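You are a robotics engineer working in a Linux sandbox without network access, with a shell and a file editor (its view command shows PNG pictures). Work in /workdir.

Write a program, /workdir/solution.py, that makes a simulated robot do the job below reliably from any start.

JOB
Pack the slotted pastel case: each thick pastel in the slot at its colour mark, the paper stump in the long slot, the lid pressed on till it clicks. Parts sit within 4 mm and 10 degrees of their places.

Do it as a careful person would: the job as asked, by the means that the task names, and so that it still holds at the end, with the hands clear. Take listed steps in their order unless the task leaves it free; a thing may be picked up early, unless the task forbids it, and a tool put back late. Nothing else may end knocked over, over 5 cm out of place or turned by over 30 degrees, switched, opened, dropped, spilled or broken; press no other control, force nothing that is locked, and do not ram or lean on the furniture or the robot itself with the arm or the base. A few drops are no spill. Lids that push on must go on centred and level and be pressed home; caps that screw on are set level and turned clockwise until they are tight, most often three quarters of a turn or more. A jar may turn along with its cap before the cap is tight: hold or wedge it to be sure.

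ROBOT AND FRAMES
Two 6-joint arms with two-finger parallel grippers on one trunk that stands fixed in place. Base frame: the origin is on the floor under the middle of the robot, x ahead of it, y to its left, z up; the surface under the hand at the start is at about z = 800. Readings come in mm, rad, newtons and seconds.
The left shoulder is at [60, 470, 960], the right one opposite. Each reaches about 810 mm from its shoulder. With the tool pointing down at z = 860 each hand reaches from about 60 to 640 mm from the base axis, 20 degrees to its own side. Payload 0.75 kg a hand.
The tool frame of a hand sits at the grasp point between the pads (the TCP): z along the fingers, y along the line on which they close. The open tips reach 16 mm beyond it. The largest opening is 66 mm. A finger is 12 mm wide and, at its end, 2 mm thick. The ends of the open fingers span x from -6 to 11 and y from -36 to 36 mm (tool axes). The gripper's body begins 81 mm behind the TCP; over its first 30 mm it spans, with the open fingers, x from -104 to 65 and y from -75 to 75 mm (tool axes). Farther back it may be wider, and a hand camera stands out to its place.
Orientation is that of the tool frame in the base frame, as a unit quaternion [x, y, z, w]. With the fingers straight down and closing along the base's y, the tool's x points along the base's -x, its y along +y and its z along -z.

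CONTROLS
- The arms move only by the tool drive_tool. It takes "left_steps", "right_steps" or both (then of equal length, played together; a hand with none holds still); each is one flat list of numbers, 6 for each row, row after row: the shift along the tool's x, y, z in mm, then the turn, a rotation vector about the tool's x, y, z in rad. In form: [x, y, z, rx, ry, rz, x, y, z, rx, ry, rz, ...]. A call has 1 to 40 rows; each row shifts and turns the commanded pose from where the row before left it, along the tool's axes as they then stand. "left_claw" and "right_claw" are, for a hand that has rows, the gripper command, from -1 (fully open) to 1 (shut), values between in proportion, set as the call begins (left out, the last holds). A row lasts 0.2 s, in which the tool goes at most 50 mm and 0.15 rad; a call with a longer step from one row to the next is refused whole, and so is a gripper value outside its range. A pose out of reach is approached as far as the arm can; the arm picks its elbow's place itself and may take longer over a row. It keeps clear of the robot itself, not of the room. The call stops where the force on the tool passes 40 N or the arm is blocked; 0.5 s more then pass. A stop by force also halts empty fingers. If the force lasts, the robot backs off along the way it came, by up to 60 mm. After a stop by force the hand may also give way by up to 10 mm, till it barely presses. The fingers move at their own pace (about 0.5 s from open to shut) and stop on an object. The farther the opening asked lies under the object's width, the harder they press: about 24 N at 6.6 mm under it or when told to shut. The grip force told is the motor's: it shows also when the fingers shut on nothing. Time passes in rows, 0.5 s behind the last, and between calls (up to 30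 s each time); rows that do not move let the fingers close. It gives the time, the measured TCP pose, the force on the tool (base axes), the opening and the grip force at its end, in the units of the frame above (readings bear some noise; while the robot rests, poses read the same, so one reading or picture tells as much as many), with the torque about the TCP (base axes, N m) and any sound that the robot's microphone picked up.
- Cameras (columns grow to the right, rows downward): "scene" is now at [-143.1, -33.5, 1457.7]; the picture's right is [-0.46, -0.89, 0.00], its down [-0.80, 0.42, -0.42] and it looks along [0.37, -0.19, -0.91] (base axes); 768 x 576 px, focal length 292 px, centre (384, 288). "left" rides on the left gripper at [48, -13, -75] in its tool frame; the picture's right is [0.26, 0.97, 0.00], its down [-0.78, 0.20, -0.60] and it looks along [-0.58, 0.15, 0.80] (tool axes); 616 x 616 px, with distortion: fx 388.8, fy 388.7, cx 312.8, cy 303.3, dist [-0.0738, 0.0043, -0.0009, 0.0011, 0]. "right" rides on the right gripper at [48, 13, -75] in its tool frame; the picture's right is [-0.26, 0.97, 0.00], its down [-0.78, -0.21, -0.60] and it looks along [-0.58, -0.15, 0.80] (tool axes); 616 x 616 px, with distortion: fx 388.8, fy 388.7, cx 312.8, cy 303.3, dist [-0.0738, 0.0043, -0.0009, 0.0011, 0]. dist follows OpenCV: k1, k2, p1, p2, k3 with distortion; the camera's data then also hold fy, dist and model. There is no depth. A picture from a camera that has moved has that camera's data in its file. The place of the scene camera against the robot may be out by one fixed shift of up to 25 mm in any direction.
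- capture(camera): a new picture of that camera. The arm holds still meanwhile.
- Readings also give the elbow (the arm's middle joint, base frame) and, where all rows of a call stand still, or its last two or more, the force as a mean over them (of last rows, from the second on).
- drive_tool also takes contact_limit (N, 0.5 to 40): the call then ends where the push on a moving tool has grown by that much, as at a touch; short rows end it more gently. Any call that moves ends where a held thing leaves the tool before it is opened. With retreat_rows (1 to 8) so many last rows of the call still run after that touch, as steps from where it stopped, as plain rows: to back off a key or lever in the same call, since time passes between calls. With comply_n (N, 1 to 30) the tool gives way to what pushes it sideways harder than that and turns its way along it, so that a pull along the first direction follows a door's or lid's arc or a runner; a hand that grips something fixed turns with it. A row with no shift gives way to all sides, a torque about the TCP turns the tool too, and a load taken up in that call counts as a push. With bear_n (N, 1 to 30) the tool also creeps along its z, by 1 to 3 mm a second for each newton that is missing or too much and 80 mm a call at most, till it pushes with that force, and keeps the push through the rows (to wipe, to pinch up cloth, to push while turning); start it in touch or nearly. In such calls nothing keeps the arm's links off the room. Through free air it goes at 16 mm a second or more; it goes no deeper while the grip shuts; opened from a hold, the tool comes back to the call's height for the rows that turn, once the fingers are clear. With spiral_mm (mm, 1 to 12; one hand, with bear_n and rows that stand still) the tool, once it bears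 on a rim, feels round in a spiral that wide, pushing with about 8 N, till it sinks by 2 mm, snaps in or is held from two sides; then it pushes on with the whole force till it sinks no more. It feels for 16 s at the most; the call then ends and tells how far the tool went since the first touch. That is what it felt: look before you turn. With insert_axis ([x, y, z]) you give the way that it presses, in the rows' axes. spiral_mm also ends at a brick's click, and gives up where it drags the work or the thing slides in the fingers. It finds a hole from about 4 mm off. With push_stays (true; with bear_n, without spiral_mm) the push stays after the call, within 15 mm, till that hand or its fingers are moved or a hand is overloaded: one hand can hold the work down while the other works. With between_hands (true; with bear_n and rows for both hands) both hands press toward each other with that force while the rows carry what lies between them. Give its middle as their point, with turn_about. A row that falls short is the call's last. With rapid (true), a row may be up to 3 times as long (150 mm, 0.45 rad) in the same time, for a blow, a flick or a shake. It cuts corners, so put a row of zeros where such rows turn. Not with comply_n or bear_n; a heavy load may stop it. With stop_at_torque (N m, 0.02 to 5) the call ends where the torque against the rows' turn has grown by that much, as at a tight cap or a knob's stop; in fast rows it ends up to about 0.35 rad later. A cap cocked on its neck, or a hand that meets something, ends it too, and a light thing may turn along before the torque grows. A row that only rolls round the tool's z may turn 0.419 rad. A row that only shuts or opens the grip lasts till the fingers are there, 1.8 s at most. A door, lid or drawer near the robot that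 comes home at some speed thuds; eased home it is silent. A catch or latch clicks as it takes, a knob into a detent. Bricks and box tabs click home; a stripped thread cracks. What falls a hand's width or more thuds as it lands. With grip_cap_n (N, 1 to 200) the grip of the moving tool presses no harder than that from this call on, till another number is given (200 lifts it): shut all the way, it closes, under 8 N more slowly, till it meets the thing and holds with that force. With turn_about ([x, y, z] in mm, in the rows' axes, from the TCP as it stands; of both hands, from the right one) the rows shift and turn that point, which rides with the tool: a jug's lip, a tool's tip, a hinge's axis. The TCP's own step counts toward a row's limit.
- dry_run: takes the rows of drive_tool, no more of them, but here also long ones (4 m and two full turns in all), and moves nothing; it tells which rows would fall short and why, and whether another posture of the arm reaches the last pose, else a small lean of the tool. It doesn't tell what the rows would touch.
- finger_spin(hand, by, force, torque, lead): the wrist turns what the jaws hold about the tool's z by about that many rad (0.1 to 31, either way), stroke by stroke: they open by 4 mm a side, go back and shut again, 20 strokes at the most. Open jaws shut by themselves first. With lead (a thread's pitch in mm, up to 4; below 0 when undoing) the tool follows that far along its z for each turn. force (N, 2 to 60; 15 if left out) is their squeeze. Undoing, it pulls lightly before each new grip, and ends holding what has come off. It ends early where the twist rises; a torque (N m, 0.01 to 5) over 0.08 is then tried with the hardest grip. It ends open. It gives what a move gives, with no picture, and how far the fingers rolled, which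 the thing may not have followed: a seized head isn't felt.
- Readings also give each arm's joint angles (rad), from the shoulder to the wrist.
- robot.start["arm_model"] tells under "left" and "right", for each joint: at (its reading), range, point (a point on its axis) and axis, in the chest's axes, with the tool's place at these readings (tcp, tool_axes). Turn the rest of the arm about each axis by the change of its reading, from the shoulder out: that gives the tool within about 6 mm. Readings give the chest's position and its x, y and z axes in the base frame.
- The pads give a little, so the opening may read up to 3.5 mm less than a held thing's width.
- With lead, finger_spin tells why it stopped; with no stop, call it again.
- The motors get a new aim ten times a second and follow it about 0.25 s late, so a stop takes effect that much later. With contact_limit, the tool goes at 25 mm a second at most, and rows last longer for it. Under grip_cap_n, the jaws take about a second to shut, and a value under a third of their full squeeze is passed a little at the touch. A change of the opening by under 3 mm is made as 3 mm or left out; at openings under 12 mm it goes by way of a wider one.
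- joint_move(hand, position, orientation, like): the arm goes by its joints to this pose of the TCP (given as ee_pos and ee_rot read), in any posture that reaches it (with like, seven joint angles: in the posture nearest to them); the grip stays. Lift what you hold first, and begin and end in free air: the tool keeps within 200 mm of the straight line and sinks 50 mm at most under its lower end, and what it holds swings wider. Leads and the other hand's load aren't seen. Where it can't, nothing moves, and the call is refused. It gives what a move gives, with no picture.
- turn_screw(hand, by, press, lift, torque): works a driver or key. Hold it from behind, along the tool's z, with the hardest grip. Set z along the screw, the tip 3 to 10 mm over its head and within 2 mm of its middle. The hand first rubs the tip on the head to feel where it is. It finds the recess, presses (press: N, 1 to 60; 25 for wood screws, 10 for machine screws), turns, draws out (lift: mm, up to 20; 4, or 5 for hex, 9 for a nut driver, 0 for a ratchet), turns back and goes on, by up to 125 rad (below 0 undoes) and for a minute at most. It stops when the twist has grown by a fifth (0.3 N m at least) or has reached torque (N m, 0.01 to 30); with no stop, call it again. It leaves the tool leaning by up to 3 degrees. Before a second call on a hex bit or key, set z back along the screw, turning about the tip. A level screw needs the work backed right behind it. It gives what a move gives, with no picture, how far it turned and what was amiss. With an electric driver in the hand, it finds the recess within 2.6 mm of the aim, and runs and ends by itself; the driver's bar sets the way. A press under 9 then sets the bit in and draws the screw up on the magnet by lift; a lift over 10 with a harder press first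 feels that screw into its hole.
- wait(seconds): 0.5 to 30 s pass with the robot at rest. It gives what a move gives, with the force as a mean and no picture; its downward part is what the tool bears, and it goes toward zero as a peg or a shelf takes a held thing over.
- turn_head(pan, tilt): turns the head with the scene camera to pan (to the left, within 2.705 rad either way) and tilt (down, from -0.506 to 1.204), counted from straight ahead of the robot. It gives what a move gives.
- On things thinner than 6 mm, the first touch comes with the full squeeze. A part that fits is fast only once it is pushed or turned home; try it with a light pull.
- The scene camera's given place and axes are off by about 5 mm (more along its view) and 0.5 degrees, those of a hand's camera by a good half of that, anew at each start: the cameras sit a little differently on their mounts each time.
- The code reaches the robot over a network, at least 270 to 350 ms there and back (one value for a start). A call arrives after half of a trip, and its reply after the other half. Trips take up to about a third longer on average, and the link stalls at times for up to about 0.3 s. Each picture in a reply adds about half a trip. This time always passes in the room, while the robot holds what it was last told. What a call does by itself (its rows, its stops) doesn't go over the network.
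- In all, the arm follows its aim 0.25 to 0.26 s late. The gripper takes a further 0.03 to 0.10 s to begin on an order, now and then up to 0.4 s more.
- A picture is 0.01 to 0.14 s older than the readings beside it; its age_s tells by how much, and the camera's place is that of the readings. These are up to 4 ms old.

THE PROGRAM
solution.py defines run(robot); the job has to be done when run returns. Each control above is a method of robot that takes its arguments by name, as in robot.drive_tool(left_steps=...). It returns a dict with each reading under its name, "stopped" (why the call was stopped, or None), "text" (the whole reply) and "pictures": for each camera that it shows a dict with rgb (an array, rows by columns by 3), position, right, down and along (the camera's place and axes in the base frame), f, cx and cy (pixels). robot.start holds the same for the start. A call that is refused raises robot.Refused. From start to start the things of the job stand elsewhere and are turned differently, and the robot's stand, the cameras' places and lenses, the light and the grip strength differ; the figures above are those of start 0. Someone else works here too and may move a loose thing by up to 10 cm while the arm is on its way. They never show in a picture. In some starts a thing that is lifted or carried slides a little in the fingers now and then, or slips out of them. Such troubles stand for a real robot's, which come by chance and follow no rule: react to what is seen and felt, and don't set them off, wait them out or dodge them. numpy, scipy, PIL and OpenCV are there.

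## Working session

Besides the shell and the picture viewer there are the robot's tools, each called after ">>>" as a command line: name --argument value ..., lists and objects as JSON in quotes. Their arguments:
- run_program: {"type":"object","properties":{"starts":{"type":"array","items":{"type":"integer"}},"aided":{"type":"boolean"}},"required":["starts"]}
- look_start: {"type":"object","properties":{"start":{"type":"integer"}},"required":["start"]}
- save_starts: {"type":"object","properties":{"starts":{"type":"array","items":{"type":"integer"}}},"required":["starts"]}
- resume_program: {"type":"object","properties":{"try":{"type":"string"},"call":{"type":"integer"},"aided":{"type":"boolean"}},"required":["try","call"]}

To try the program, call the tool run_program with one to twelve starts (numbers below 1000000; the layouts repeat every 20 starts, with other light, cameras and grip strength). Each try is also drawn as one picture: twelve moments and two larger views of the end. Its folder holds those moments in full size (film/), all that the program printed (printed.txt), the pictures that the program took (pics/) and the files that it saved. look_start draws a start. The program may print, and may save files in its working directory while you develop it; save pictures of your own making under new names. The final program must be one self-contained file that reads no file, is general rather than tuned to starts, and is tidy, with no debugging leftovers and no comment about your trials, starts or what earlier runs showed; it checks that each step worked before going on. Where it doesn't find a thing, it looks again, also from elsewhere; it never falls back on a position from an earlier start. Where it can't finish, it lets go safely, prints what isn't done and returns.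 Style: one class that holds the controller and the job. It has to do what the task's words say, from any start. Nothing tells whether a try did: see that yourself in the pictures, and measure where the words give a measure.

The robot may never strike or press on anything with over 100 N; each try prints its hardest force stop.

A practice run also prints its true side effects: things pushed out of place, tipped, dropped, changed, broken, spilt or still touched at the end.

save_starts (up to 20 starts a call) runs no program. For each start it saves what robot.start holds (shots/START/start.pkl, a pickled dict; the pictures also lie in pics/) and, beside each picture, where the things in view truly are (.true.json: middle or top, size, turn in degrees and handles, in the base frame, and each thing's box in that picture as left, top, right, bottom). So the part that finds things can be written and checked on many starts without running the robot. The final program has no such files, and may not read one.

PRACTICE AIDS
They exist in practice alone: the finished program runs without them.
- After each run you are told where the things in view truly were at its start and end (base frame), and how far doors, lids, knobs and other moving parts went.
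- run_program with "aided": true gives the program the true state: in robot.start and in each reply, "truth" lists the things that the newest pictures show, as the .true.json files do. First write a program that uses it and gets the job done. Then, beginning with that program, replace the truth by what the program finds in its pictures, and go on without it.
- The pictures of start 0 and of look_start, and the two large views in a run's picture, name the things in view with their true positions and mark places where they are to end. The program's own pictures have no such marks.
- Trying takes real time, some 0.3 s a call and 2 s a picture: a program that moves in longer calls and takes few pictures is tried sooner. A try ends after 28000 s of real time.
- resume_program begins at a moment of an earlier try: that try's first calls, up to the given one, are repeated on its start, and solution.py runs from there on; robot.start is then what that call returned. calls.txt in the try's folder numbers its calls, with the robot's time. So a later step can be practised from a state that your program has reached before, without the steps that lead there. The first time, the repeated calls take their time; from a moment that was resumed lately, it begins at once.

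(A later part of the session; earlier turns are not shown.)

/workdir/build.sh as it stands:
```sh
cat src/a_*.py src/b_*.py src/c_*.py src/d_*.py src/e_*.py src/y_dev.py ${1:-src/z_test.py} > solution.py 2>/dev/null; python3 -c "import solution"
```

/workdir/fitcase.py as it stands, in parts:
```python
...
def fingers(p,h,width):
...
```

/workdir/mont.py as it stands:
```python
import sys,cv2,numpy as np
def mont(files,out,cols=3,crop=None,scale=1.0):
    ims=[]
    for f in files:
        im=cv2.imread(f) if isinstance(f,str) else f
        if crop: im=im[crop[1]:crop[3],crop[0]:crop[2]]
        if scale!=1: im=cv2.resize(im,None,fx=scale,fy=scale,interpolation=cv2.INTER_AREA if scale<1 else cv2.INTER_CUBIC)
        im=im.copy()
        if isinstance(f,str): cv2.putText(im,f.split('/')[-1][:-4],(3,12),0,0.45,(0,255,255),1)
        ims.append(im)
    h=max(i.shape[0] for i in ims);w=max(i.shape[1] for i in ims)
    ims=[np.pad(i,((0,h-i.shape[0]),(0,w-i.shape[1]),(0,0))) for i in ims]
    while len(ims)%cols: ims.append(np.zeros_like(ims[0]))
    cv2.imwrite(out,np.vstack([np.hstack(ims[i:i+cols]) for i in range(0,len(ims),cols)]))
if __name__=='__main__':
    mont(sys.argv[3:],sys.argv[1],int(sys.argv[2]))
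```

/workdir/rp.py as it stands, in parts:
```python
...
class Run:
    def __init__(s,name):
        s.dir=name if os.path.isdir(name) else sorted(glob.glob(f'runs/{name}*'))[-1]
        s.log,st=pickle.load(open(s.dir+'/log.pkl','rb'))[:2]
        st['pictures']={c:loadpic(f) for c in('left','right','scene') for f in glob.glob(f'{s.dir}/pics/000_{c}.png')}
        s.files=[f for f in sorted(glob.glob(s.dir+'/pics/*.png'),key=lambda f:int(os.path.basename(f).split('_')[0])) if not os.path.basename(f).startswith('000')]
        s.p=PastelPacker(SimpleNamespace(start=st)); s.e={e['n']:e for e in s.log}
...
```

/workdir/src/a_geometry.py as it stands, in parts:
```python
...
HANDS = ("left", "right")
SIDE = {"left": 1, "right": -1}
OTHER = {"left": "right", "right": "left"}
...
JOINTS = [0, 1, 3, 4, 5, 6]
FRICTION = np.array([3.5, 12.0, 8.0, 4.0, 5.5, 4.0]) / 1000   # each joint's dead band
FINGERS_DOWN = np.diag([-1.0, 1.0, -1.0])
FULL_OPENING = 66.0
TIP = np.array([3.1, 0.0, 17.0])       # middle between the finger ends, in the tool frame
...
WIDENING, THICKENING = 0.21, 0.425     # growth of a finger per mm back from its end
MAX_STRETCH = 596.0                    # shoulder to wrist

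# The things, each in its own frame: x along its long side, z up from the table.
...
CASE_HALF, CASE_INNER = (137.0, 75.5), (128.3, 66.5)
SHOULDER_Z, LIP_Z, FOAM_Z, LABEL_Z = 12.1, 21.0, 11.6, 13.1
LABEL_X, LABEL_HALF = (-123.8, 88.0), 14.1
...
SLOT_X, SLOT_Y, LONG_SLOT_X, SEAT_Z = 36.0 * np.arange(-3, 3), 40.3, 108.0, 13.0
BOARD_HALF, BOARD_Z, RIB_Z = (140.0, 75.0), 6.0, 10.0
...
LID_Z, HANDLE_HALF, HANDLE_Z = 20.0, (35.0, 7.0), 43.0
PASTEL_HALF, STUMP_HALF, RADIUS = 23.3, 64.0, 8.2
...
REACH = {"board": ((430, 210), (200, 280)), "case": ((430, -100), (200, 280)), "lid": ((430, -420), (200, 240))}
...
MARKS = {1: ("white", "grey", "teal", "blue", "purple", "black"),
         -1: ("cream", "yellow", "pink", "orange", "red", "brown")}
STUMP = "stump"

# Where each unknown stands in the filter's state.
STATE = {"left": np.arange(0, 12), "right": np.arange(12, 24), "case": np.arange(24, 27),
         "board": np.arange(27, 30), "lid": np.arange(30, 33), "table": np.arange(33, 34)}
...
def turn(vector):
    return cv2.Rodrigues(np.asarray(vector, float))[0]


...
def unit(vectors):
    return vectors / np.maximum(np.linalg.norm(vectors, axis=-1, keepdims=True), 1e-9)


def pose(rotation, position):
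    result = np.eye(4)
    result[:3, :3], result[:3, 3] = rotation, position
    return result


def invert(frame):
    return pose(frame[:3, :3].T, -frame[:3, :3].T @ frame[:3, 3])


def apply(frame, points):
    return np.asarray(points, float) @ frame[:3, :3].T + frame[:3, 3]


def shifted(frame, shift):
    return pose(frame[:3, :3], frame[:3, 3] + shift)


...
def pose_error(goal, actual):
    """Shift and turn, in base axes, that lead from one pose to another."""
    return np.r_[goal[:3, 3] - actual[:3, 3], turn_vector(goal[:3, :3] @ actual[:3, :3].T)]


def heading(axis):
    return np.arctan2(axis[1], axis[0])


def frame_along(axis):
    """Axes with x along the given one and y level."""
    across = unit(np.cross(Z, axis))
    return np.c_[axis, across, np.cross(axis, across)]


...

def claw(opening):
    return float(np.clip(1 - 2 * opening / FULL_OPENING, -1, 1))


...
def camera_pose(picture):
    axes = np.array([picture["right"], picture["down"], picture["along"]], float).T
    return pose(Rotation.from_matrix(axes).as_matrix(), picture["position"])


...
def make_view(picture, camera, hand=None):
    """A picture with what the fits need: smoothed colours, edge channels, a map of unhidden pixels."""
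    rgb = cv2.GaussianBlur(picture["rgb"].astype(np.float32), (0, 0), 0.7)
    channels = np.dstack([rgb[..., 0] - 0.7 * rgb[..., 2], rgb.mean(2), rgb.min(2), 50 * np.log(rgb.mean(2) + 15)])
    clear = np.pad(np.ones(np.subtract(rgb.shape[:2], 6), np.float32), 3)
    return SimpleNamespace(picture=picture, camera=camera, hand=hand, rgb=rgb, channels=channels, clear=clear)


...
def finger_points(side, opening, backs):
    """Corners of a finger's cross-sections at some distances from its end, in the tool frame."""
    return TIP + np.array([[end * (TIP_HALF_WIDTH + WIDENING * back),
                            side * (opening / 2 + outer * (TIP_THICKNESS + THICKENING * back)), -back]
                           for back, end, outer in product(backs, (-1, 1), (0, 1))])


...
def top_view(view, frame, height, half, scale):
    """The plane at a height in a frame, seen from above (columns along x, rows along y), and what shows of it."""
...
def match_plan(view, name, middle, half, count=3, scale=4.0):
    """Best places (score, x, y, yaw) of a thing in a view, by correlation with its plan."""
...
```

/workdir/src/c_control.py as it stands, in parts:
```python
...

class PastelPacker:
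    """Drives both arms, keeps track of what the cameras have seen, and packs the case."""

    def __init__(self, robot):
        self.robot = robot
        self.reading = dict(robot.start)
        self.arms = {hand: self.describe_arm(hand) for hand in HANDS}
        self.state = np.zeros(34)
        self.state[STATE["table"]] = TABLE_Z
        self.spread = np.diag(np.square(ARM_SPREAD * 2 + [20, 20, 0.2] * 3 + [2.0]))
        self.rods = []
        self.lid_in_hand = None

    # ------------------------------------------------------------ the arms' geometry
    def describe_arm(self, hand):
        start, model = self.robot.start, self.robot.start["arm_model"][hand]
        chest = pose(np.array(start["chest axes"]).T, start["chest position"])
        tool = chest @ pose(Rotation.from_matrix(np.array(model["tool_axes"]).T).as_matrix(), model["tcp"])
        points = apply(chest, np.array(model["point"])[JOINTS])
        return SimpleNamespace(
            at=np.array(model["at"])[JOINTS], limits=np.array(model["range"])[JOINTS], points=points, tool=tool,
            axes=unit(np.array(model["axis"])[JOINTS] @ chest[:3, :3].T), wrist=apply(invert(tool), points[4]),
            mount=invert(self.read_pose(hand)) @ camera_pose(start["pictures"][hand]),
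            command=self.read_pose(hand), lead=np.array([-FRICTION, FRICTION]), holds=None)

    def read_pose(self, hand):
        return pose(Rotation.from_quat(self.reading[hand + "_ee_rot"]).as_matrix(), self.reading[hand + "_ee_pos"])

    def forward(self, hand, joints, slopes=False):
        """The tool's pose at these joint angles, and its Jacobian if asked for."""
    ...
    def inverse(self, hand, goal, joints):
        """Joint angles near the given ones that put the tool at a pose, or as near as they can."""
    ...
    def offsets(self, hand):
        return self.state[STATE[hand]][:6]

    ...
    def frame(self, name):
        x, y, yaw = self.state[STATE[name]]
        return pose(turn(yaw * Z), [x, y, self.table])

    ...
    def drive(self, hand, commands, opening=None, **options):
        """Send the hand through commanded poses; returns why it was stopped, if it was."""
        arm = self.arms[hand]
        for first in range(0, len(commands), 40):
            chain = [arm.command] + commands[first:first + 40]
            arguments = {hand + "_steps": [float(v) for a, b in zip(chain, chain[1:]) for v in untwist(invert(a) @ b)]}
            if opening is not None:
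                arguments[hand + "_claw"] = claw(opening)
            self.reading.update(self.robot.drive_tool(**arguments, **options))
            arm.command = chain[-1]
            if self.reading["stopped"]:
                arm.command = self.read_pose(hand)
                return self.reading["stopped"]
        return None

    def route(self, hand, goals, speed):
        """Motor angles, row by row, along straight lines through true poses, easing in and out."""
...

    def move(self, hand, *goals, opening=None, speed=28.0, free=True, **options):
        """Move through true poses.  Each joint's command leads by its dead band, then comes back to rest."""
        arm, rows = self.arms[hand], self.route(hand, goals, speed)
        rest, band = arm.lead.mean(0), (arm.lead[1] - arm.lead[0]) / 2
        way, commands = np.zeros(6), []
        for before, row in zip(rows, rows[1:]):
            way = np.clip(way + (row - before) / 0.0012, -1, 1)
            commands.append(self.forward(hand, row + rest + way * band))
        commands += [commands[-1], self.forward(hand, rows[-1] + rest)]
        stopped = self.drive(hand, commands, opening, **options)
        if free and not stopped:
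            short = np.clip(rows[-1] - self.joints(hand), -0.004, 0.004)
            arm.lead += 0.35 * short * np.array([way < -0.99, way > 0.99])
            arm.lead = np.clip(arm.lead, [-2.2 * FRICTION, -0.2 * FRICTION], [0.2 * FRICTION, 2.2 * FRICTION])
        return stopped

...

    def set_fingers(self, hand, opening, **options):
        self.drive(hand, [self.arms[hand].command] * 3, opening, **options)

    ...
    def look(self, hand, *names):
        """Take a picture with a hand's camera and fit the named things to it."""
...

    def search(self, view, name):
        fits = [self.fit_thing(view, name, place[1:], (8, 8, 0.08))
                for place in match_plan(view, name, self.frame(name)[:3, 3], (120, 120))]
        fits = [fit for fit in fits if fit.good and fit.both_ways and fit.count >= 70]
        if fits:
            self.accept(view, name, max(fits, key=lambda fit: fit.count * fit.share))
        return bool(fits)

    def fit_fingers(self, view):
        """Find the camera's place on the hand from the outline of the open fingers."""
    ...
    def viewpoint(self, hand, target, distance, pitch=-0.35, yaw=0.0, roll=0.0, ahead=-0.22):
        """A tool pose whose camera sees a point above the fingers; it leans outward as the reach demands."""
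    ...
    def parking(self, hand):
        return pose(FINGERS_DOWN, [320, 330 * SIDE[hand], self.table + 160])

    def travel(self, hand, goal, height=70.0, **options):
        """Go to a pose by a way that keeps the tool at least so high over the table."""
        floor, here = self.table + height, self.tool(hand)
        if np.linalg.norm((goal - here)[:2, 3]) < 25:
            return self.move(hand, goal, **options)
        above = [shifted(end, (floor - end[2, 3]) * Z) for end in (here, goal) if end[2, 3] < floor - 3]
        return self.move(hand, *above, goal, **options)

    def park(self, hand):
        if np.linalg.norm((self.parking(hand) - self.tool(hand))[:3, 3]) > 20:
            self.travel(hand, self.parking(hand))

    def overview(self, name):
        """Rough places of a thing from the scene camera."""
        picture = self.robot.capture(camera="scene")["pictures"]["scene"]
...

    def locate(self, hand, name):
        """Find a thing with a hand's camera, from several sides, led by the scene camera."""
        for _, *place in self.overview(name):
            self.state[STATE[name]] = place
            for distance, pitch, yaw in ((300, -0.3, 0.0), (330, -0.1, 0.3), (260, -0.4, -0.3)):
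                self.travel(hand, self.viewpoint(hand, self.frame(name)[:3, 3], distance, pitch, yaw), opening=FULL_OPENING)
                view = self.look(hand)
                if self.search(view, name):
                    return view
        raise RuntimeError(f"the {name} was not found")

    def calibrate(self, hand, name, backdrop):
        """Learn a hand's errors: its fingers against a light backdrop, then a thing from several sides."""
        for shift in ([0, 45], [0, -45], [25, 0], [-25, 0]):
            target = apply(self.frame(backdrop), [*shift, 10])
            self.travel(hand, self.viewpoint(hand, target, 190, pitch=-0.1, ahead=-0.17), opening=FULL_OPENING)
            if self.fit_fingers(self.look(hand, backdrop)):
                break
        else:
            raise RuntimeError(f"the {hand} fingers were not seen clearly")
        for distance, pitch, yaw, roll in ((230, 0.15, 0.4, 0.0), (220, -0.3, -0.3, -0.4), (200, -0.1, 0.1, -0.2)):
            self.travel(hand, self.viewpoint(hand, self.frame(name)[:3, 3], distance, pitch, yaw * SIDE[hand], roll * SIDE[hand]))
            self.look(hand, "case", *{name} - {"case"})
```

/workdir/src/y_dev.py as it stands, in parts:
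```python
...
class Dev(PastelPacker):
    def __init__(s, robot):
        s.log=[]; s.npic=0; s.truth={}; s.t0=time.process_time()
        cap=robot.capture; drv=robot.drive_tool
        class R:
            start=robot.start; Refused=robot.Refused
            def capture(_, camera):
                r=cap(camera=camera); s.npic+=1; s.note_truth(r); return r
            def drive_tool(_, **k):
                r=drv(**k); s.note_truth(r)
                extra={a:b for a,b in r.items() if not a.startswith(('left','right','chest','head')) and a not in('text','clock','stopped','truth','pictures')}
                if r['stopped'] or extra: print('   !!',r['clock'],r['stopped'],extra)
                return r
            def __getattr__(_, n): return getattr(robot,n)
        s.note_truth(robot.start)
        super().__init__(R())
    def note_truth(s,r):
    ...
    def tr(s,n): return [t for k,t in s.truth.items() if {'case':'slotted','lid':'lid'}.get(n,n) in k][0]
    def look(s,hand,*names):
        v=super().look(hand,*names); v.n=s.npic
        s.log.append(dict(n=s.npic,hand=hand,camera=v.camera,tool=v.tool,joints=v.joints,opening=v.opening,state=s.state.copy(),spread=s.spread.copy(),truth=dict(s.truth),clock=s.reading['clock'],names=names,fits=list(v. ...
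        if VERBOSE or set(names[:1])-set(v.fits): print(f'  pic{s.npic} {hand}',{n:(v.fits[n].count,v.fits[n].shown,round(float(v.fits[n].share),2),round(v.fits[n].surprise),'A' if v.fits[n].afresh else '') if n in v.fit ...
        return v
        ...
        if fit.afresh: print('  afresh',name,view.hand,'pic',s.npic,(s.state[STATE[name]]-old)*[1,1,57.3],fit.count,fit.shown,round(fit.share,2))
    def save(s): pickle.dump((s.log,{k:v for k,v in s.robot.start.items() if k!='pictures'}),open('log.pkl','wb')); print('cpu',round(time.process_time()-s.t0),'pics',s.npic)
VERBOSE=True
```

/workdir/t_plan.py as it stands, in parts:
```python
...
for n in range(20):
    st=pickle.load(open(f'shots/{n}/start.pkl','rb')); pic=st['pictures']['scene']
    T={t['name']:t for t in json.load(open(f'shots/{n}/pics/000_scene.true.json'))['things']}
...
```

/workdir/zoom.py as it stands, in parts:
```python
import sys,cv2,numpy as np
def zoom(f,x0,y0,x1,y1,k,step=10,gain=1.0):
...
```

```bash
cd /workdir && python3 - <<'E'
import json,numpy as np
for n in range(20):
    T=json.load(open(f'shots/{n}/pics/000_scene.true.json'))['things']
    if n==0: print({k:v for k,v in json.load(open(f'shots/{n}/pics/000_scene.true.json')).items() if k!='things'})
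    print(n,[(t['name'].split()[1],t['tilt'],t['centre'][2]) for t in T if 'thick' in t['name'] and (t['tilt'] or t['centre'][2]!=814)], [(t['centre'][:2],t['yaw']) for t in T if 'slotted' in t['name']])
print({t['name'].split()[1]:t['size'] for t in T if 'thick' in t['name']})
E
python3 - <<'E'
import os,sys; os.chdir('/workdir'); sys.path.insert(0,'.')
import glob
from zoom import zoom
from mont import mont
f=sorted(glob.glob('runs/004_start8/pics/*left.png'))
print(f)
mont([zoom(f[3],130,0,616,310,2,step=50),zoom(f[-2],60,60,546,370,2,step=50)],'/tmp/m.png',2)
E
```

```text
{'time_s': 0.0}
0 [('paper', 15, 814.0)] [([388.0, -211.0], -90.0)]
1 [('paper', 15, 814.0)] [([431.0, -140.0], -84.0)]
2 [('pink', 12, 811.0), ('black', 0, 808.0), ('paper', 15, 814.0)] [([338.0, -163.0], -87.0)]
3 [('paper', 15, 814.0)] [([491.0, -133.0], -93.0)]
4 [('grey', 15, 813.0), ('blue', 145, 808.0), ('black', 112, 808.0), ('paper', 15, 814.0)] [([462.0, -161.0], -97.0)]
5 [('white', 0, 808.0), ('blue', 109, 808.0), ('paper', 15, 814.0)] [([356.0, -194.0], -95.0)]
6 [('blue', 145, 808.0), ('paper', 15, 814.0)] [([365.0, -163.0], -89.0)]
7 [('pink', 0, 808.0), ('paper', 15, 814.0)] [([443.0, -49.0], -88.0)]
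8 [('paper', 15, 814.0)] [([327.0, -83.0], -88.0)]
9 [('pink', 0, 808.0), ('blue', 11, 811.0), ('paper', 15, 814.0)] [([534.0, -107.0], -93.0)]
10 [('white', 0, 808.0), ('paper', 15, 814.0)] [([435.0, -138.0], -97.0)]
11 [('black', 27, 808.0), ('paper', 15, 814.0)] [([488.0, -161.0], -98.0)]
12 [('yellow', 10, 811.0), ('teal', 0, 808.0), ('black', 0, 808.0), ('paper', 15, 814.0)] [([402.0, -106.0], 84.0)]
13 [('pink', 0, 808.0), ('black', 0, 808.0), ('paper', 15, 814.0)] [([438.0, -205.0], -93.0)]
14 [('paper', 15, 814.0)] [([487.0, -195.0], 86.0)]
15 [('teal', 0, 808.0), ('paper', 15, 814.0)] [([368.0, -94.0], 104.0)]
16 [('yellow', 0, 808.0), ('paper', 15, 814.0)] [([534.0, -44.0], -83.0)]
17 [('black', 12, 812.0), ('paper', 15, 814.0)] [([372.0, -154.0], -98.0)]
18 [('black', 0, 808.0), ('paper', 15, 814.0)] [([469.0, -210.0], -87.0)]
19 [('paper', 15, 814.0)] [([474.0, -155.0], -95.0)]
{'cream': [46.0, 17.0, 16.0], 'yellow': [47.0, 17.0, 16.0], 'pink': [47.0, 18.0, 16.0], 'orange': [46.0, 18.0, 16.0], 'red': [47.0, 17.0, 16.0], 'brown': [47.0, 18.0, 16.0], 'white': [47.0, 18.0, 15.0], 'grey': [47.0, 18.0, 16.0], 'teal': [47.0, 17.0, 16.0], 'blue': [47.0, 17.0, 16.0], 'purple': [46.0, 17.0, 16.0], 'black': [47.0, 18.0, 16.0], 'paper': [128.0, 16.0, 16.0]}
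['runs/004_start8/pics/000_left.png', 'runs/004_start8/pics/024_left.png', 'runs/004_start8/pics/027_left.png', 'runs/004_start8/pics/029_left.png', 'runs/004_start8/pics/032_left.png', 'runs/004_start8/pics/034_left.png', 'runs/004_start8/pics/037_left.png', 'runs/004_start8/pics/044_left.png', 'runs/004_start8/pics/052_left.png', 'runs/004_start8/pics/059_left.png', 'runs/004_start8/pics/067_left.png', 'runs/004_start8/pics/074_left.png']
```

View /tmp/m.png

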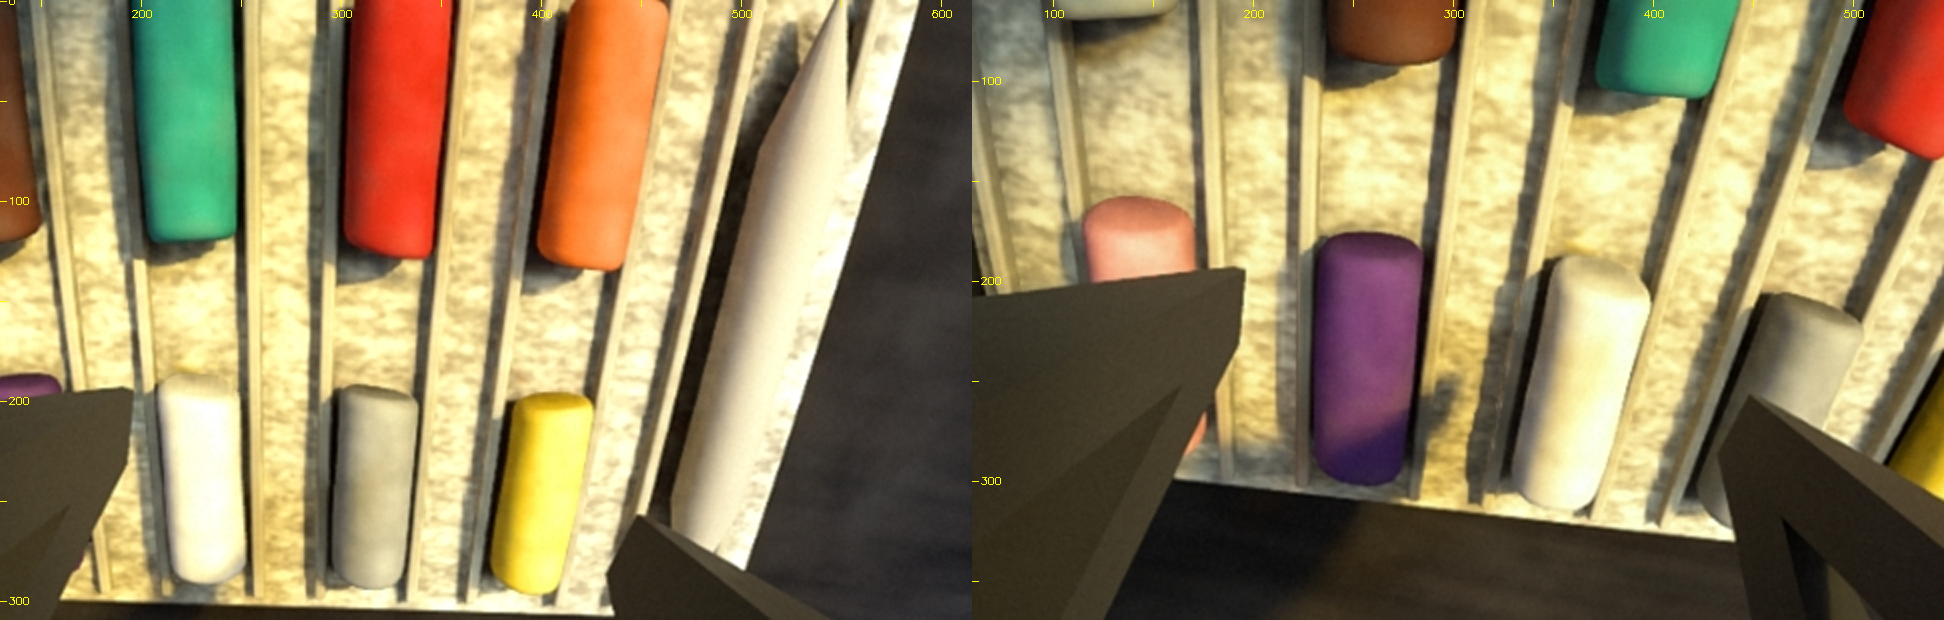

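```bash
cd /workdir && cat > t1.py <<'E'
from rp import *
ims=[]
for n in range(20):
    st=pickle.load(open(f'shots/{n}/start.pkl','rb')); pic=st['pictures']['scene']; v=make_view(pic,camera_pose(pic))
    b=match_plan(v,'board',np.r_[REACH['board'][0],800.],REACH['board'][1])[0]
    im,_=top_view(v,pose(np.eye(3),[b[1]+110,b[2]-80,800]),0,(290,330),2.)
    im=np.ascontiguousarray(im.transpose(1,0,2)[::-1,::-1,::-1]).astype(np.uint8)
    for dx in(150,200,250): cv2.line(im,(0,(400-dx)//2),(330,(400-dx)//2),(0,255,0))
    cv2.putText(im,str(n),(3,280),0,.6,(0,255,255),2); ims.append(im)
mont(ims,'/tmp/m.png',5)
print(st['arm_model']['left']['range'])
E
python3 t1.py
```

```text
[[-3.05433, 3.05433], [-1.81514, 1.22173], [0.0, 0.0], [0.03491, 3.10669], [-3.05433, 3.05433], [-1.8326, 2.19911], [-3.05433, 3.05433]]
```

View /tmp/m.png

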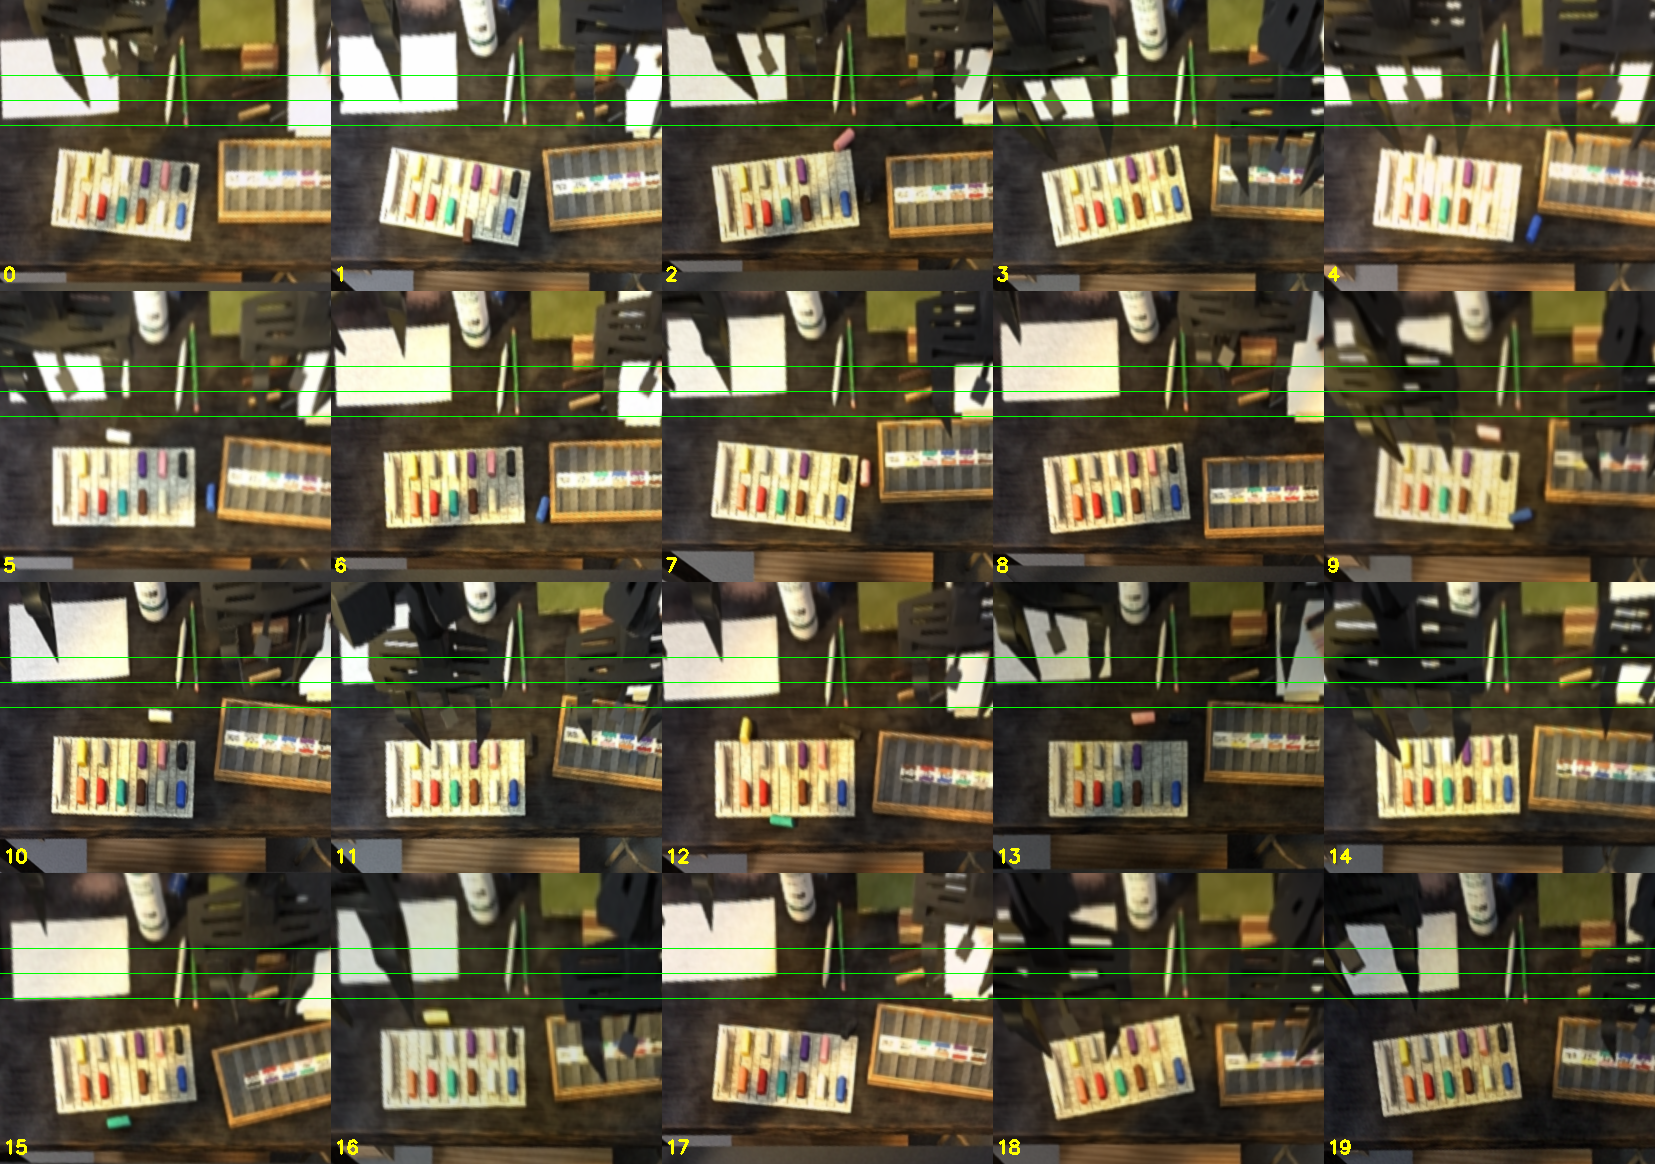

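```bash
cd /workdir && python3 - <<'E'
s=open('src/a_geometry.py').read()
s=s.replace("FRICTION = np.array([3.5, 12.0, 8.0, 4.0, 5.5, 4.0]) / 1000   # each joint's dead band","FRICTION = np.array([1.9, 10.7, 6.3, 2.2, 3.5, 2.0]) / 1000   # a little under each joint's dead band")
s=s.replace('''MAX_STRETCH = 596.0                    # shoulder to wrist
''','''BODY = np.array(list(product((-104, 65), (-75, 75), (-81, -111))), float)
MAX_STRETCH = 592.0                    # shoulder to wrist
''')
s=s.replace('''# Where each unknown''','''# Handling the rods.
GRIP_FORCE, GRIP_DEPTH = 14.0, 5.0     # the finger ends pass a rod's axis by this much at most
PASS_ROLL, PASS_OFFSET, PASS_HEIGHT = 0.96, 11.5, 62.0
HOVER, CARRY_HEIGHT = 35.0, 60.0

# Where each unknown''')
s=s.replace('''def claw(opening):''','''def make_grip(offset, pitch, depth=GRIP_DEPTH):
    """A rod's middle and axis in the tool frame when it is held off its middle by leaning fingers."""
    axis, down = np.array([[-np.cos(pitch), 0, np.sin(pitch)], [np.sin(pitch), 0, np.cos(pitch)]])
    return SimpleNamespace(centre=TIP - depth * down - offset * axis, axis=axis, offset=offset)


def tool_for(grip, centre, axis, roll=0.0):
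    """The tool pose that has a gripped rod lie with this middle and axis."""
    axes = frame_along(axis) @ turn(roll * X) @ frame_along(grip.axis @ FINGERS_DOWN).T @ FINGERS_DOWN
    return pose(axes, centre - axes @ grip.centre)


def backed(tool, distance):
    return shifted(tool, -distance * tool[:3, 2])


def claw(opening):''')
open('src/a_geometry.py','w').write(s)

s=open('src/c_control.py').read()
s=s.replace('''command=self.read_pose(hand), lead=np.array([-FRICTION, FRICTION]), holds=None)''','''command=self.read_pose(hand), way=np.zeros(6), bias=np.zeros(6), grip=None)''')
s=s.replace('''                arm.command = self.read_pose(hand)
                return''','''                arm.command, arm.way = self.read_pose(hand), np.zeros(6)
                return''')
a=s.index('    def move(self'); b=s.index('    def set_fingers')
s=s[:a]+'''    def slack(self, hand):
        """How far each joint's command stands from its reading, apart from the lead against friction."""
        arm, joints = self.arms[hand], self.joints(hand)
        return self.inverse(hand, arm.command, joints) - joints - arm.way * FRICTION

    def move(self, hand, *goals, speed=28.0, **options):
        """Move through true poses, each joint's command leading by its friction.  Tells why it stopped, if it did."""
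        arm, rows, slack = self.arms[hand], self.route(hand, goals, speed), self.slack(hand)
        commands, gone = [], 0.0
        for before, row in zip(rows, rows[1:]):
            arm.way = np.clip(arm.way + (row - before) / 0.0012, -1, 1)
            gone = min(1.0, gone + abs(row - before).max() / 0.3)
            commands.append(self.forward(hand, row + slack + gone ** 2 * (arm.bias - slack) + arm.way * FRICTION))
        stopped = self.drive(hand, commands + commands[-1:] * 2, **options)
        if gone > 0.9 and not stopped:
            arm.bias += 0.25 * np.clip(self.slack(hand) - arm.bias, -0.02, 0.02)
        return stopped

    def settle(self, hand, goal, within=0.7, tries=6):
        """Creep up on a true pose; returns the distance left."""
        for attempt in range(tries + 1):
            error = pose_error(goal, self.tool(hand))
            distance = np.linalg.norm(error[:3] * [1, 1, 0.7])
            if attempt == tries or (distance < within and np.linalg.norm(error[3:]) < 0.02) or self.move(hand, goal):
                return distance

'''+s[b:]
s=s.replace('''        above = [shifted(end, (floor - end[2, 3]) * Z) for end in (here, goal) if end[2, 3] < floor - 3]
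        return self.move(hand, *above, goal, **options)''','''        rise, drop = ([shifted(end, (floor - end[2, 3]) * Z)] if end[2, 3] < floor - 5 else [] for end in (here, goal))
        if np.linalg.norm(pose_error(goal, here)[3:]) > 2.2:
            rise.append(pose(FINGERS_DOWN, np.maximum((here + goal)[:3, 3] / 2, [-999, -999, floor])))
        return self.move(hand, *rise, *drop, goal, **options)''')
s=s.replace('''            self.travel(hand, self.parking(hand))
''','''            self.travel(hand, self.parking(hand), height=80)
''')
a=s.index('    def locate(self')
s=s[:a]+'''    def locate(self, hand, name):
        """Find a thing with a hand's camera, from several sides, led by the scene camera."""
        for _, *place in self.overview(name):
            self.state[STATE[name]] = place
            for distance, pitch, yaw in ((290, -0.3, 0.0), (330, -0.1, 0.3), (270, -0.4, -0.3)):
                self.travel(hand, self.viewpoint(hand, self.frame(name)[:3, 3], distance, pitch, yaw), opening=FULL_OPENING)
                view = self.look(hand)
                if self.search(view, name, whole=True):
                    return view
        raise RuntimeError(f"the {name} was not found")

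    def calibrate_camera(self, hand, backdrop):
        """Find the camera's place on the hand, with the fingers in front of something light."""
        for (_, x, y, yaw), shift in product(self.overview(backdrop), ([0, 40], [0, -40], [25, 0], [-25, 0])):
            target = apply(pose(turn(yaw * Z), [x, y, self.table]), [*shift, 10])
            self.travel(hand, self.viewpoint(hand, target, 200, pitch=-0.1, ahead=-0.17), opening=FULL_OPENING)
            if self.fit_fingers(self.look(hand)):
                return
        raise RuntimeError(f"the {hand} fingers were not seen clearly")

    def calibrate_arm(self, hand, name, poses):
        """Learn an arm's errors by looking at a known thing from several sides."""
        for distance, pitch, yaw, roll in poses:
            middle = self.frame(name)[:3, 3]
            self.travel(hand, self.viewpoint(hand, middle, distance, pitch, yaw * SIDE[hand], roll * SIDE[hand]))
            self.look(hand, name)

    def prepare(self):
        """Find the case, the lid and the board, and calibrate both arms on them."""
        sides = ((230, 0.15, 0.4, 0.0), (220, -0.3, -0.3, -0.3), (200, 0.0, 0.0, -0.7))
        for hand in HANDS:
            self.park(hand)
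        self.calibrate_camera("right", "lid")
        self.locate("right", "case")
        self.calibrate_arm("right", "case", sides)
        self.locate("right", "lid")
        self.park("right")
        self.calibrate_camera("left", "board")
        self.locate("left", "board")
        self.calibrate_arm("left", "board", sides[:2])
        self.calibrate_arm("left", "case", ((240, -0.1, -0.3, -0.3), (200, 0.0, 0.0, -0.7)))
        self.far_limit = self.frame("board")[0, 3] + 240
'''
s=s.replace('''    def search(self, view, name):''','''    def search(self, view, name, whole=False):''')
s=s.replace("if fit.good and fit.both_ways and fit.count >= 70]","if fit.good and (fit.all_sides if whole else fit.both_ways) and fit.count >= 70]")
s=s.replace("        self.lid_in_hand = None\n","        self.far_limit = np.inf    # beyond this x stand tall things\n")
open('src/c_control.py','w').write(s)
E
cat > src/d_rods.py <<'E'

    # ------------------------------------------------------------ planning grips

    def slot(self, name):
        """The middle and axis of a rod that lies in its slot."""
        case, place = self.frame("case"), [LONG_SLOT_X, 0.0, SEAT_Z]
        for row, marks in MARKS.items():
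            if name in marks:
                place = [SLOT_X[marks.index(name)], row * SLOT_Y, SEAT_Z]
        return apply(case, place), case[:3, 1]

    def heights(self, points, but=None, margin=1.2):
        """How high the known things, save one rod, stand under some points."""
        def within(local, half, middle=0.0):
            return (abs(local[:, 0] - middle) < half[0] + margin) & (abs(local[:, 1]) < half[1] + margin)

        board, case, lid = (apply(invert(self.frame(name)), points) for name in ("board", "case", "lid"))
        inner = within(case, np.subtract(CASE_INNER, 2 * margin))
        levels = [RIB_Z * within(board, BOARD_HALF), SHOULDER_Z * within(case, CASE_HALF),
                  LIP_Z * (within(case, np.subtract(CASE_HALF, 3)) & ~inner),
                  LABEL_Z * within(case, (np.ptp(LABEL_X) / 2, LABEL_HALF), np.mean(LABEL_X)),
                  LID_Z * within(lid, CASE_HALF), HANDLE_Z * within(lid, HANDLE_HALF)]
        for rod in self.rods:
            if rod is not but:
                local = (points - rod.centre) @ frame_along(unit(rod.axis * [1, 1, 0]))
                bulge = np.sqrt(np.maximum((RADIUS + margin) ** 2 - local[:, 1] ** 2, 0))
                levels.append((rod.centre[2] - self.table + local[:, 0] * rod.axis[2] + bulge) * within(local, (rod.half, RADIUS)))
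        return self.table + np.max(levels, 0)

    def clearance(self, tool, opening, but):
        """How far the fingers stay above everything while they close from an opening on a rod."""
        points = apply(tool, np.vstack([finger_points(side, width, (0, 3, 6, 10, 15, 22, 32))
                                        for side in (-1, 1) for width in (opening, 2 * RADIUS)]))
        return (points[:, 2] - self.heights(points, but)).min()

    def stance(self, hand, rod, grip, centre, axis, openings, most_lift):
        """The best way to have a gripped rod at a place: the tool's pose, raised clear of what lies about."""
        best = None
        for sign, roll in product((1, -1), (0, -0.13, 0.13, -0.26, 0.26, -0.39, 0.39)):
            tool = tool_for(grip, centre, sign * axis, roll)
            yaw, body = heading(sign * axis), apply(tool, BODY)
            stretch = max(self.stretch(hand, tool), self.stretch(hand, shifted(tool, 30 * Z)))
            if abs(yaw) > 1.9 or stretch > MAX_STRETCH or body[:, 2].min() < self.table + 40:
                continue
            strain = ((roll / 0.2) ** 2 + (yaw / 1.6) ** 4 + (max(stretch - 560, 0) / 25) ** 2
                      + (max(body[:, 0].max() - self.far_limit, 0) / 10) ** 2)
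            for opening in openings:
                if best and strain + (openings[0] - opening) / 3 > best.cost:
                    break
                lift = max(0.0, 0.6 - self.clearance(tool, opening, rod))
                cost = strain + (openings[0] - opening) / 3 + lift / 2 + 8 * max(lift - most_lift, 0)
                if best is None or cost < best.cost:
                    best = SimpleNamespace(cost=cost, tool=shifted(tool, lift * Z), opening=opening, lift=lift)
        return best

    def picking(self, hand, rod, grip):
        return self.stance(hand, rod, grip, rod.centre, rod.axis, (30, 26, 22), GRIP_DEPTH - 1.5)

    def placing(self, hand, rod, grip):
        centre, axis = self.slot(rod.name)
        return self.stance(hand, rod, grip, centre + Z, axis, (23,), 6.0)

    def plan(self, rod):
        """Which hand takes a rod and which lays it down, and with what grips."""
        offset = PASS_OFFSET if rod.half == PASTEL_HALF else 1.5 * PASS_OFFSET
        picks, places = [], []
        for hand, shift, pitch in product(HANDS, (0, -offset, offset), np.radians((0, -15, 10, 20, 28, 35, 41))):
            strain, grip = (pitch / 0.4) ** 2 * (1 if pitch > 0 else 4), make_grip(shift, pitch)
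            for options, way in ((picks, self.picking(hand, rod, grip)),
                                 (places, self.placing(hand, rod, make_grip(shift, pitch, GRIP_DEPTH - 2)))):
                if way:
                    options.append(SimpleNamespace(hand=hand, grip=grip, shift=shift, pitch=pitch, cost=way.cost + strain))

        def cost(pick, place):
            if pick.hand == place.hand:
                same = (pick.shift, pick.pitch) == (place.shift, place.pitch)
                return pick.cost + place.cost + abs(pick.shift) / 10 if same else np.inf
            apart = pick.shift * place.shift < 0 and (pick.pitch - place.pitch) * pick.shift <= 0
            return pick.cost + place.cost + 2.5 if apart else np.inf

        best = min(product(picks, places), key=lambda pair: cost(*pair), default=None)
        if best is None or cost(*best) == np.inf:
            raise RuntimeError(f"the {rod.name} pastel or its slot is out of reach")
        return best

    # ------------------------------------------------------------ handling the rods

    def holding(self, hand):
        return 10 < self.opening(hand) < 21

    def note_grip(self, hand, rod):
        """Remember how a rod sits in the shut fingers, which have centred it."""
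        local = invert(self.tool(hand))
        axis = local[:3, :3] @ rod.axis
        self.arms[hand].grip = SimpleNamespace(centre=apply(local, rod.centre) * [1, 0, 1],
                                               axis=unit(axis * [1, 0, 1]) * -np.sign(axis[0]))

    def close_on(self, hand, rod, tool):
        self.move(hand, tool, speed=10)
        self.settle(hand, tool)
        self.set_fingers(hand, 0, grip_cap_n=GRIP_FORCE)
        if not self.holding(hand):
            raise Setback(f"the {hand} hand missed the {rod.name} rod")
        self.note_grip(hand, rod)

    def let_go(self, hand, opening):
        self.set_fingers(hand, opening)
        self.arms[hand].grip = None
        self.move(hand, backed(self.tool(hand), HOVER + 5), speed=12)

    def carry(self, hand, rod, goal):
        self.travel(hand, goal, height=CARRY_HEIGHT, speed=22)
        self.follow(hand, rod)

    def follow(self, hand, rod):
        """Check that a hand still has its rod, and note where that is now."""
        tool, grip = self.tool(hand), self.arms[hand].grip
        rod.centre, rod.axis = apply(tool, grip.centre), tool[:3, :3] @ grip.axis
        if not self.holding(hand):
            raise Setback(f"the {rod.name} rod slipped out of the {hand} hand")

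    def pick(self, hand, rod, grip):
        self.park(OTHER[hand])
        for _ in range(4):
            way = self.picking(hand, rod, grip)
            self.travel(hand, backed(way.tool, HOVER), height=CARRY_HEIGHT, opening=way.opening + 6)
            if self.aim_at(hand, rod) < 6:
                break
        way = self.picking(hand, rod, grip)
        self.move(hand, backed(way.tool, 22), opening=way.opening, speed=12)
        self.close_on(hand, rod, way.tool)
        self.move(hand, shifted(way.tool, HOVER * Z), speed=12)
        self.follow(hand, rod)
        self.measure_grip(hand, rod)

    def pass_over(self, giver, rod, grip):
        """Hand a rod to the other hand, low over the table, each hand leaning to its own side."""
        taker = OTHER[giver]
        spot = np.array([self.frame("case")[0, 3] - 20, 0, self.table + PASS_HEIGHT])
        self.carry(giver, rod, tool_for(self.arms[giver].grip, spot, X, -SIDE[giver] * PASS_ROLL))

        def goal():
            return tool_for(grip, rod.centre, rod.axis * np.sign(rod.axis[0]), -SIDE[taker] * PASS_ROLL)

        self.travel(taker, backed(goal(), HOVER + 10), opening=36)
        self.aim_at(taker, rod)
        self.move(taker, backed(goal(), 25), opening=30, speed=12)
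        self.close_on(taker, rod, goal())
        self.let_go(giver, 30)
        self.park(giver)

    def place(self, hand, rod):
        self.park(OTHER[hand])
        for _ in range(4):
            hover = shifted(self.placing(hand, rod, self.arms[hand].grip).tool, 25 * Z)
            self.carry(hand, rod, hover)
            self.measure_grip(hand, rod, "case")
            way = self.placing(hand, rod, self.arms[hand].grip)
            if np.linalg.norm((way.tool - hover)[:2, 3]) < 8:
                break
        self.move(hand, shifted(way.tool, 12 * Z), speed=10)
        self.settle(hand, shifted(way.tool, 12 * Z), within=1.2)
        self.move(hand, way.tool, speed=6)
        self.settle(hand, way.tool)
        self.follow(hand, rod)
        self.let_go(hand, way.opening)
        rod.centre, rod.axis = self.slot(rod.name)
        self.check_seat(hand, rod)

    def transfer(self, rod):
        pick, place = self.plan(rod)
        self.pick(pick.hand, rod, pick.grip)
        if place.hand != pick.hand:
            self.pass_over(pick.hand, rod, place.grip)
        self.place(place.hand, rod)
E
python3 - <<'E'
s=open('/workdir/src/c_control.py').read()
s=s.replace('''class PastelPacker:''','''class PastelPacker:''')
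open('/workdir/src/c_control.py','w').write(s)
s=open('/workdir/src/y_dev.py').read()
s=s.replace("holds={h:s.arms[h].holds and dict(vars(s.arms[h].holds)) for h in HANDS}","grips={h:s.arms[h].grip and dict(vars(s.arms[h].grip)) for h in HANDS},rods=[{k:v for k,v in vars(r).items() if k!='views'} for r in s.rods],tag=s.tag")
s=s.replace("s.log=[];","s.log=[]; s.tag=None; s.settles=[];")
s=s.replace("    def save(s): pickle.dump((s.log,{k:v for k,v in s.robot.start.items() if k!='pictures'})","""    def settle(s,hand,goal,**k):
        c=s.ncall; e0=pose_error(goal,s.tool(hand))[:3]; d=super().settle(hand,goal,**k); s.settles.append((hand,s.ncall-c,e0,pose_error(goal,s.tool(hand))[:3],k)); return d
    def save(s): pickle.dump((s.log,{k:v for k,v in s.robot.start.items() if k!='pictures'},s.settles)""")
s=s.replace("r=drv(**k); s.note_truth(r)","r=drv(**k); s.note_truth(r); s.ncall+=1").replace("s.npic=0;","s.npic=0; s.ncall=0;")
s=s.replace("VERBOSE=True","VERBOSE=False\nclass Setback(Exception): pass")
open('/workdir/src/y_dev.py','w').write(s)
E
cat > src/z_aided.py <<'E'
def true_rod(p,name,ref):
    t=p.tr('thick '+name if name!=STUMP else 'thick paper'); b=p.tr(ref)
    est=p.frame(ref); yaw=np.radians(b['yaw'])
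    if np.cos(yaw-p.state[STATE[ref]][2])<0: yaw+=np.pi
    M=est@invert(pose(turn(yaw*Z),[*b['centre'][:2],800])); a=np.radians(t['yaw'])
    return apply(M,t['centre']),M[:3,:3]@[np.cos(a),np.sin(a),0]
class Aided(Dev):
    def aim_at(s,hand,rod):
        s.tag=('aim',rod.name); s.look(hand); return 0
    def measure_grip(s,hand,rod,*names):
        s.tag=('grip',rod.name); s.look(hand,*names)
    def check_seat(s,hand,rod):
        s.tag=('seat',rod.name); s.look(hand,'case'); c,a=true_rod(s,rod.name,'case'); t=s.tr('thick '+rod.name if rod.name!=STUMP else 'thick paper')
        print('   seat',apply(invert(s.frame('case')),c)-apply(invert(s.frame('case')),rod.centre),t['tilt'],t['foot_top_z'],round(s.reading['clock']))
def run(robot):
    p=Aided(robot)
    try:
        p.prepare()
        for h in HANDS: print(h,p.offsets(h)*1000,p.state[STATE[h]][6:9])
        for n in('case','board','lid'): print(n,p.state[STATE[n]]*[1,1,57.3],p.tr(n)['centre'],p.tr(n)['yaw'],round(p.table,1))
        for n in MARKS[1]+MARKS[-1]+(STUMP,):
            c,a=true_rod(p,n,'board'); p.rods.append(SimpleNamespace(name=n,centre=c,axis=a,half=STUMP_HALF if n==STUMP else PASTEL_HALF))
        for rod in [p.rods[i] for i in ORDER]:
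            a,b=p.plan(rod); print(rod.name,[(w.hand,w.shift,round(np.degrees(w.pitch)),round(w.cost,1)) for w in(a,b)])
            p.transfer(rod)
    except Exception: traceback.print_exc(file=__import__('sys').stdout)
    p.save()
ORDER=[0,11,3,12]
E
./build.sh src/z_aided.py
```

```text
(no output)
```

>>> run_program --starts '[8]' --aided true

```text
start 8: the program ran to its end; ended at 264 s after 145 calls; force stops 0; side effects: none; picture: runs/006_start8/film.png
truly, at the start (base frame, mm): slotted pastel case middle [327.0, -83.0, 810.0], turned -88.0 degrees; thick cream pastel middle [317.0, 147.0, 814.0], turned 6.0 degrees; thick yellow pastel middle [374.0, 310.0, 814.0], turned 6.0 degrees; thick pink pastel middle [391.0, 155.0, 814.0], turned 6.0 degrees; thick orange pastel middle [301.0, 302.0, 814.0], turned 6.0 degrees; thick red pastel middle [305.0, 263.0, 814.0], turned 6.0 degrees; thick brown pastel middle [313.0, 186.0, 814.0], turned 6.0 degrees; thick white pastel middle [382.0, 233.0, 814.0], turned 6.0 degrees; thick grey pastel middle [378.0, 272.0, 814.0], turned 6.0 degrees; thick teal pastel middle [309.0, 225.0, 814.0], turned 6.0 degrees; thick blue pastel middle [321.0, 108.0, 814.0], turned 6.0 degrees; thick purple pastel middle [387.0, 194.0, 814.0], turned 6.0 degrees; thick black pastel middle [395.0, 116.0, 814.0], turned 6.0 degrees; thick paper stump middle [333.0, 347.0, 814.0], turned 6.0 degrees; pastel case lid middle [369.0, -398.0, 821.0], turned -103.0 degrees; oak moulding sample middle [530.0, -45.0, 805.0], turned 108.0 degrees
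truly, at the end (base frame, mm): slotted pastel case middle [327.0, -83.0, 810.0], turned -88.0 degrees; thick cream pastel middle [317.0, 147.0, 814.0], turned 6.0 degrees; thick yellow pastel middle [374.0, 310.0, 814.0], turned 6.0 degrees; thick pink pastel middle [391.0, 155.0, 814.0], turned 6.0 degrees; thick orange pastel middle [301.0, 302.0, 814.0], turned 6.0 degrees; thick red pastel middle [305.0, 263.0, 814.0], turned 6.0 degrees; thick brown pastel middle [282.0, -157.0, 823.0], turned 2.0 degrees; thick white pastel middle [364.0, 26.0, 817.0], turned 1.0 degrees; thick grey pastel middle [378.0, 272.0, 814.0], turned 6.0 degrees; thick teal pastel middle [309.0, 225.0, 814.0], turned 6.0 degrees; thick blue pastel middle [363.0, -81.0, 817.0], turned 3.0 degrees; thick purple pastel middle [387.0, 194.0, 814.0], turned 6.0 degrees; thick black pastel middle [395.0, 116.0, 814.0], turned 6.0 degrees; thick paper stump middle [328.0, -190.0, 817.0], turned 2.0 degrees; pastel case lid middle [369.0, -398.0, 821.0], turned -103.0 degrees; ribbed sorting board middle [345.0, 229.0, 805.0], turned -84.0 degrees
  afresh case right pic 4 [-1.7 -9.6  3.9] 270 271 0.99
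  afresh lid right pic 10 [11.5 -3.7 -6.3] 185 185 1.0
  afresh board left pic 14 [ 5.8 -8.9  4.2] 130 130 1.0
  afresh case left pic 17 [ 6.4 -6.9 -0.5] 254 255 0.99
left [  7.5  23.4 -16.9  -6.9   1.4 -74.7] [-2.2 -3.   1.4]
right [ 16.4  20.4  -4.9 -21.6  11.6 124.1] [-0.3 -0.2 -0.3]
case [326.2 -86.4 -87.9] [327.0, -83.0, 810.0] -88.0 796.1
board [347.5 225.7 -83.7] [346.0, 229.0, 805.0] -84.0 796.1
lid [ 369.4 -395.6 -102.3] [369.0, -398.0, 821.0] -103.0 796.1
white [('left', 0, 0, np.float64(0.8)), ('left', 0, 0, np.float64(0.9))]
   seat [0.4 0.6 4. ] 0 [809.0, 824.0] 88
brown [('left', -11.5, 0, np.float64(0.8)), ('right', 11.5, 0, np.float64(0.9))]
  afresh case right pic 26 [-3.3  4.2  0. ] 51 56 0.87
   seat [ 0.4 -7.3 10. ] 105 [806.0, 841.0] 144
blue [('left', -11.5, 0, np.float64(0.8)), ('right', 11.5, 0, np.float64(0.9))]
  pic31 right {'case': None}
   seat [-0.2 -4.5  4.3] 108 [806.0, 828.0] 208
stump [('left', -17.25, 0, np.float64(1.0)), ('right', 17.25, 0, np.float64(0.9))]
  pic36 right {'case': None}
   seat [-0.9 -2.6  4.1] 135 [805.0, 828.0] 264
cpu 9 pics 37
```

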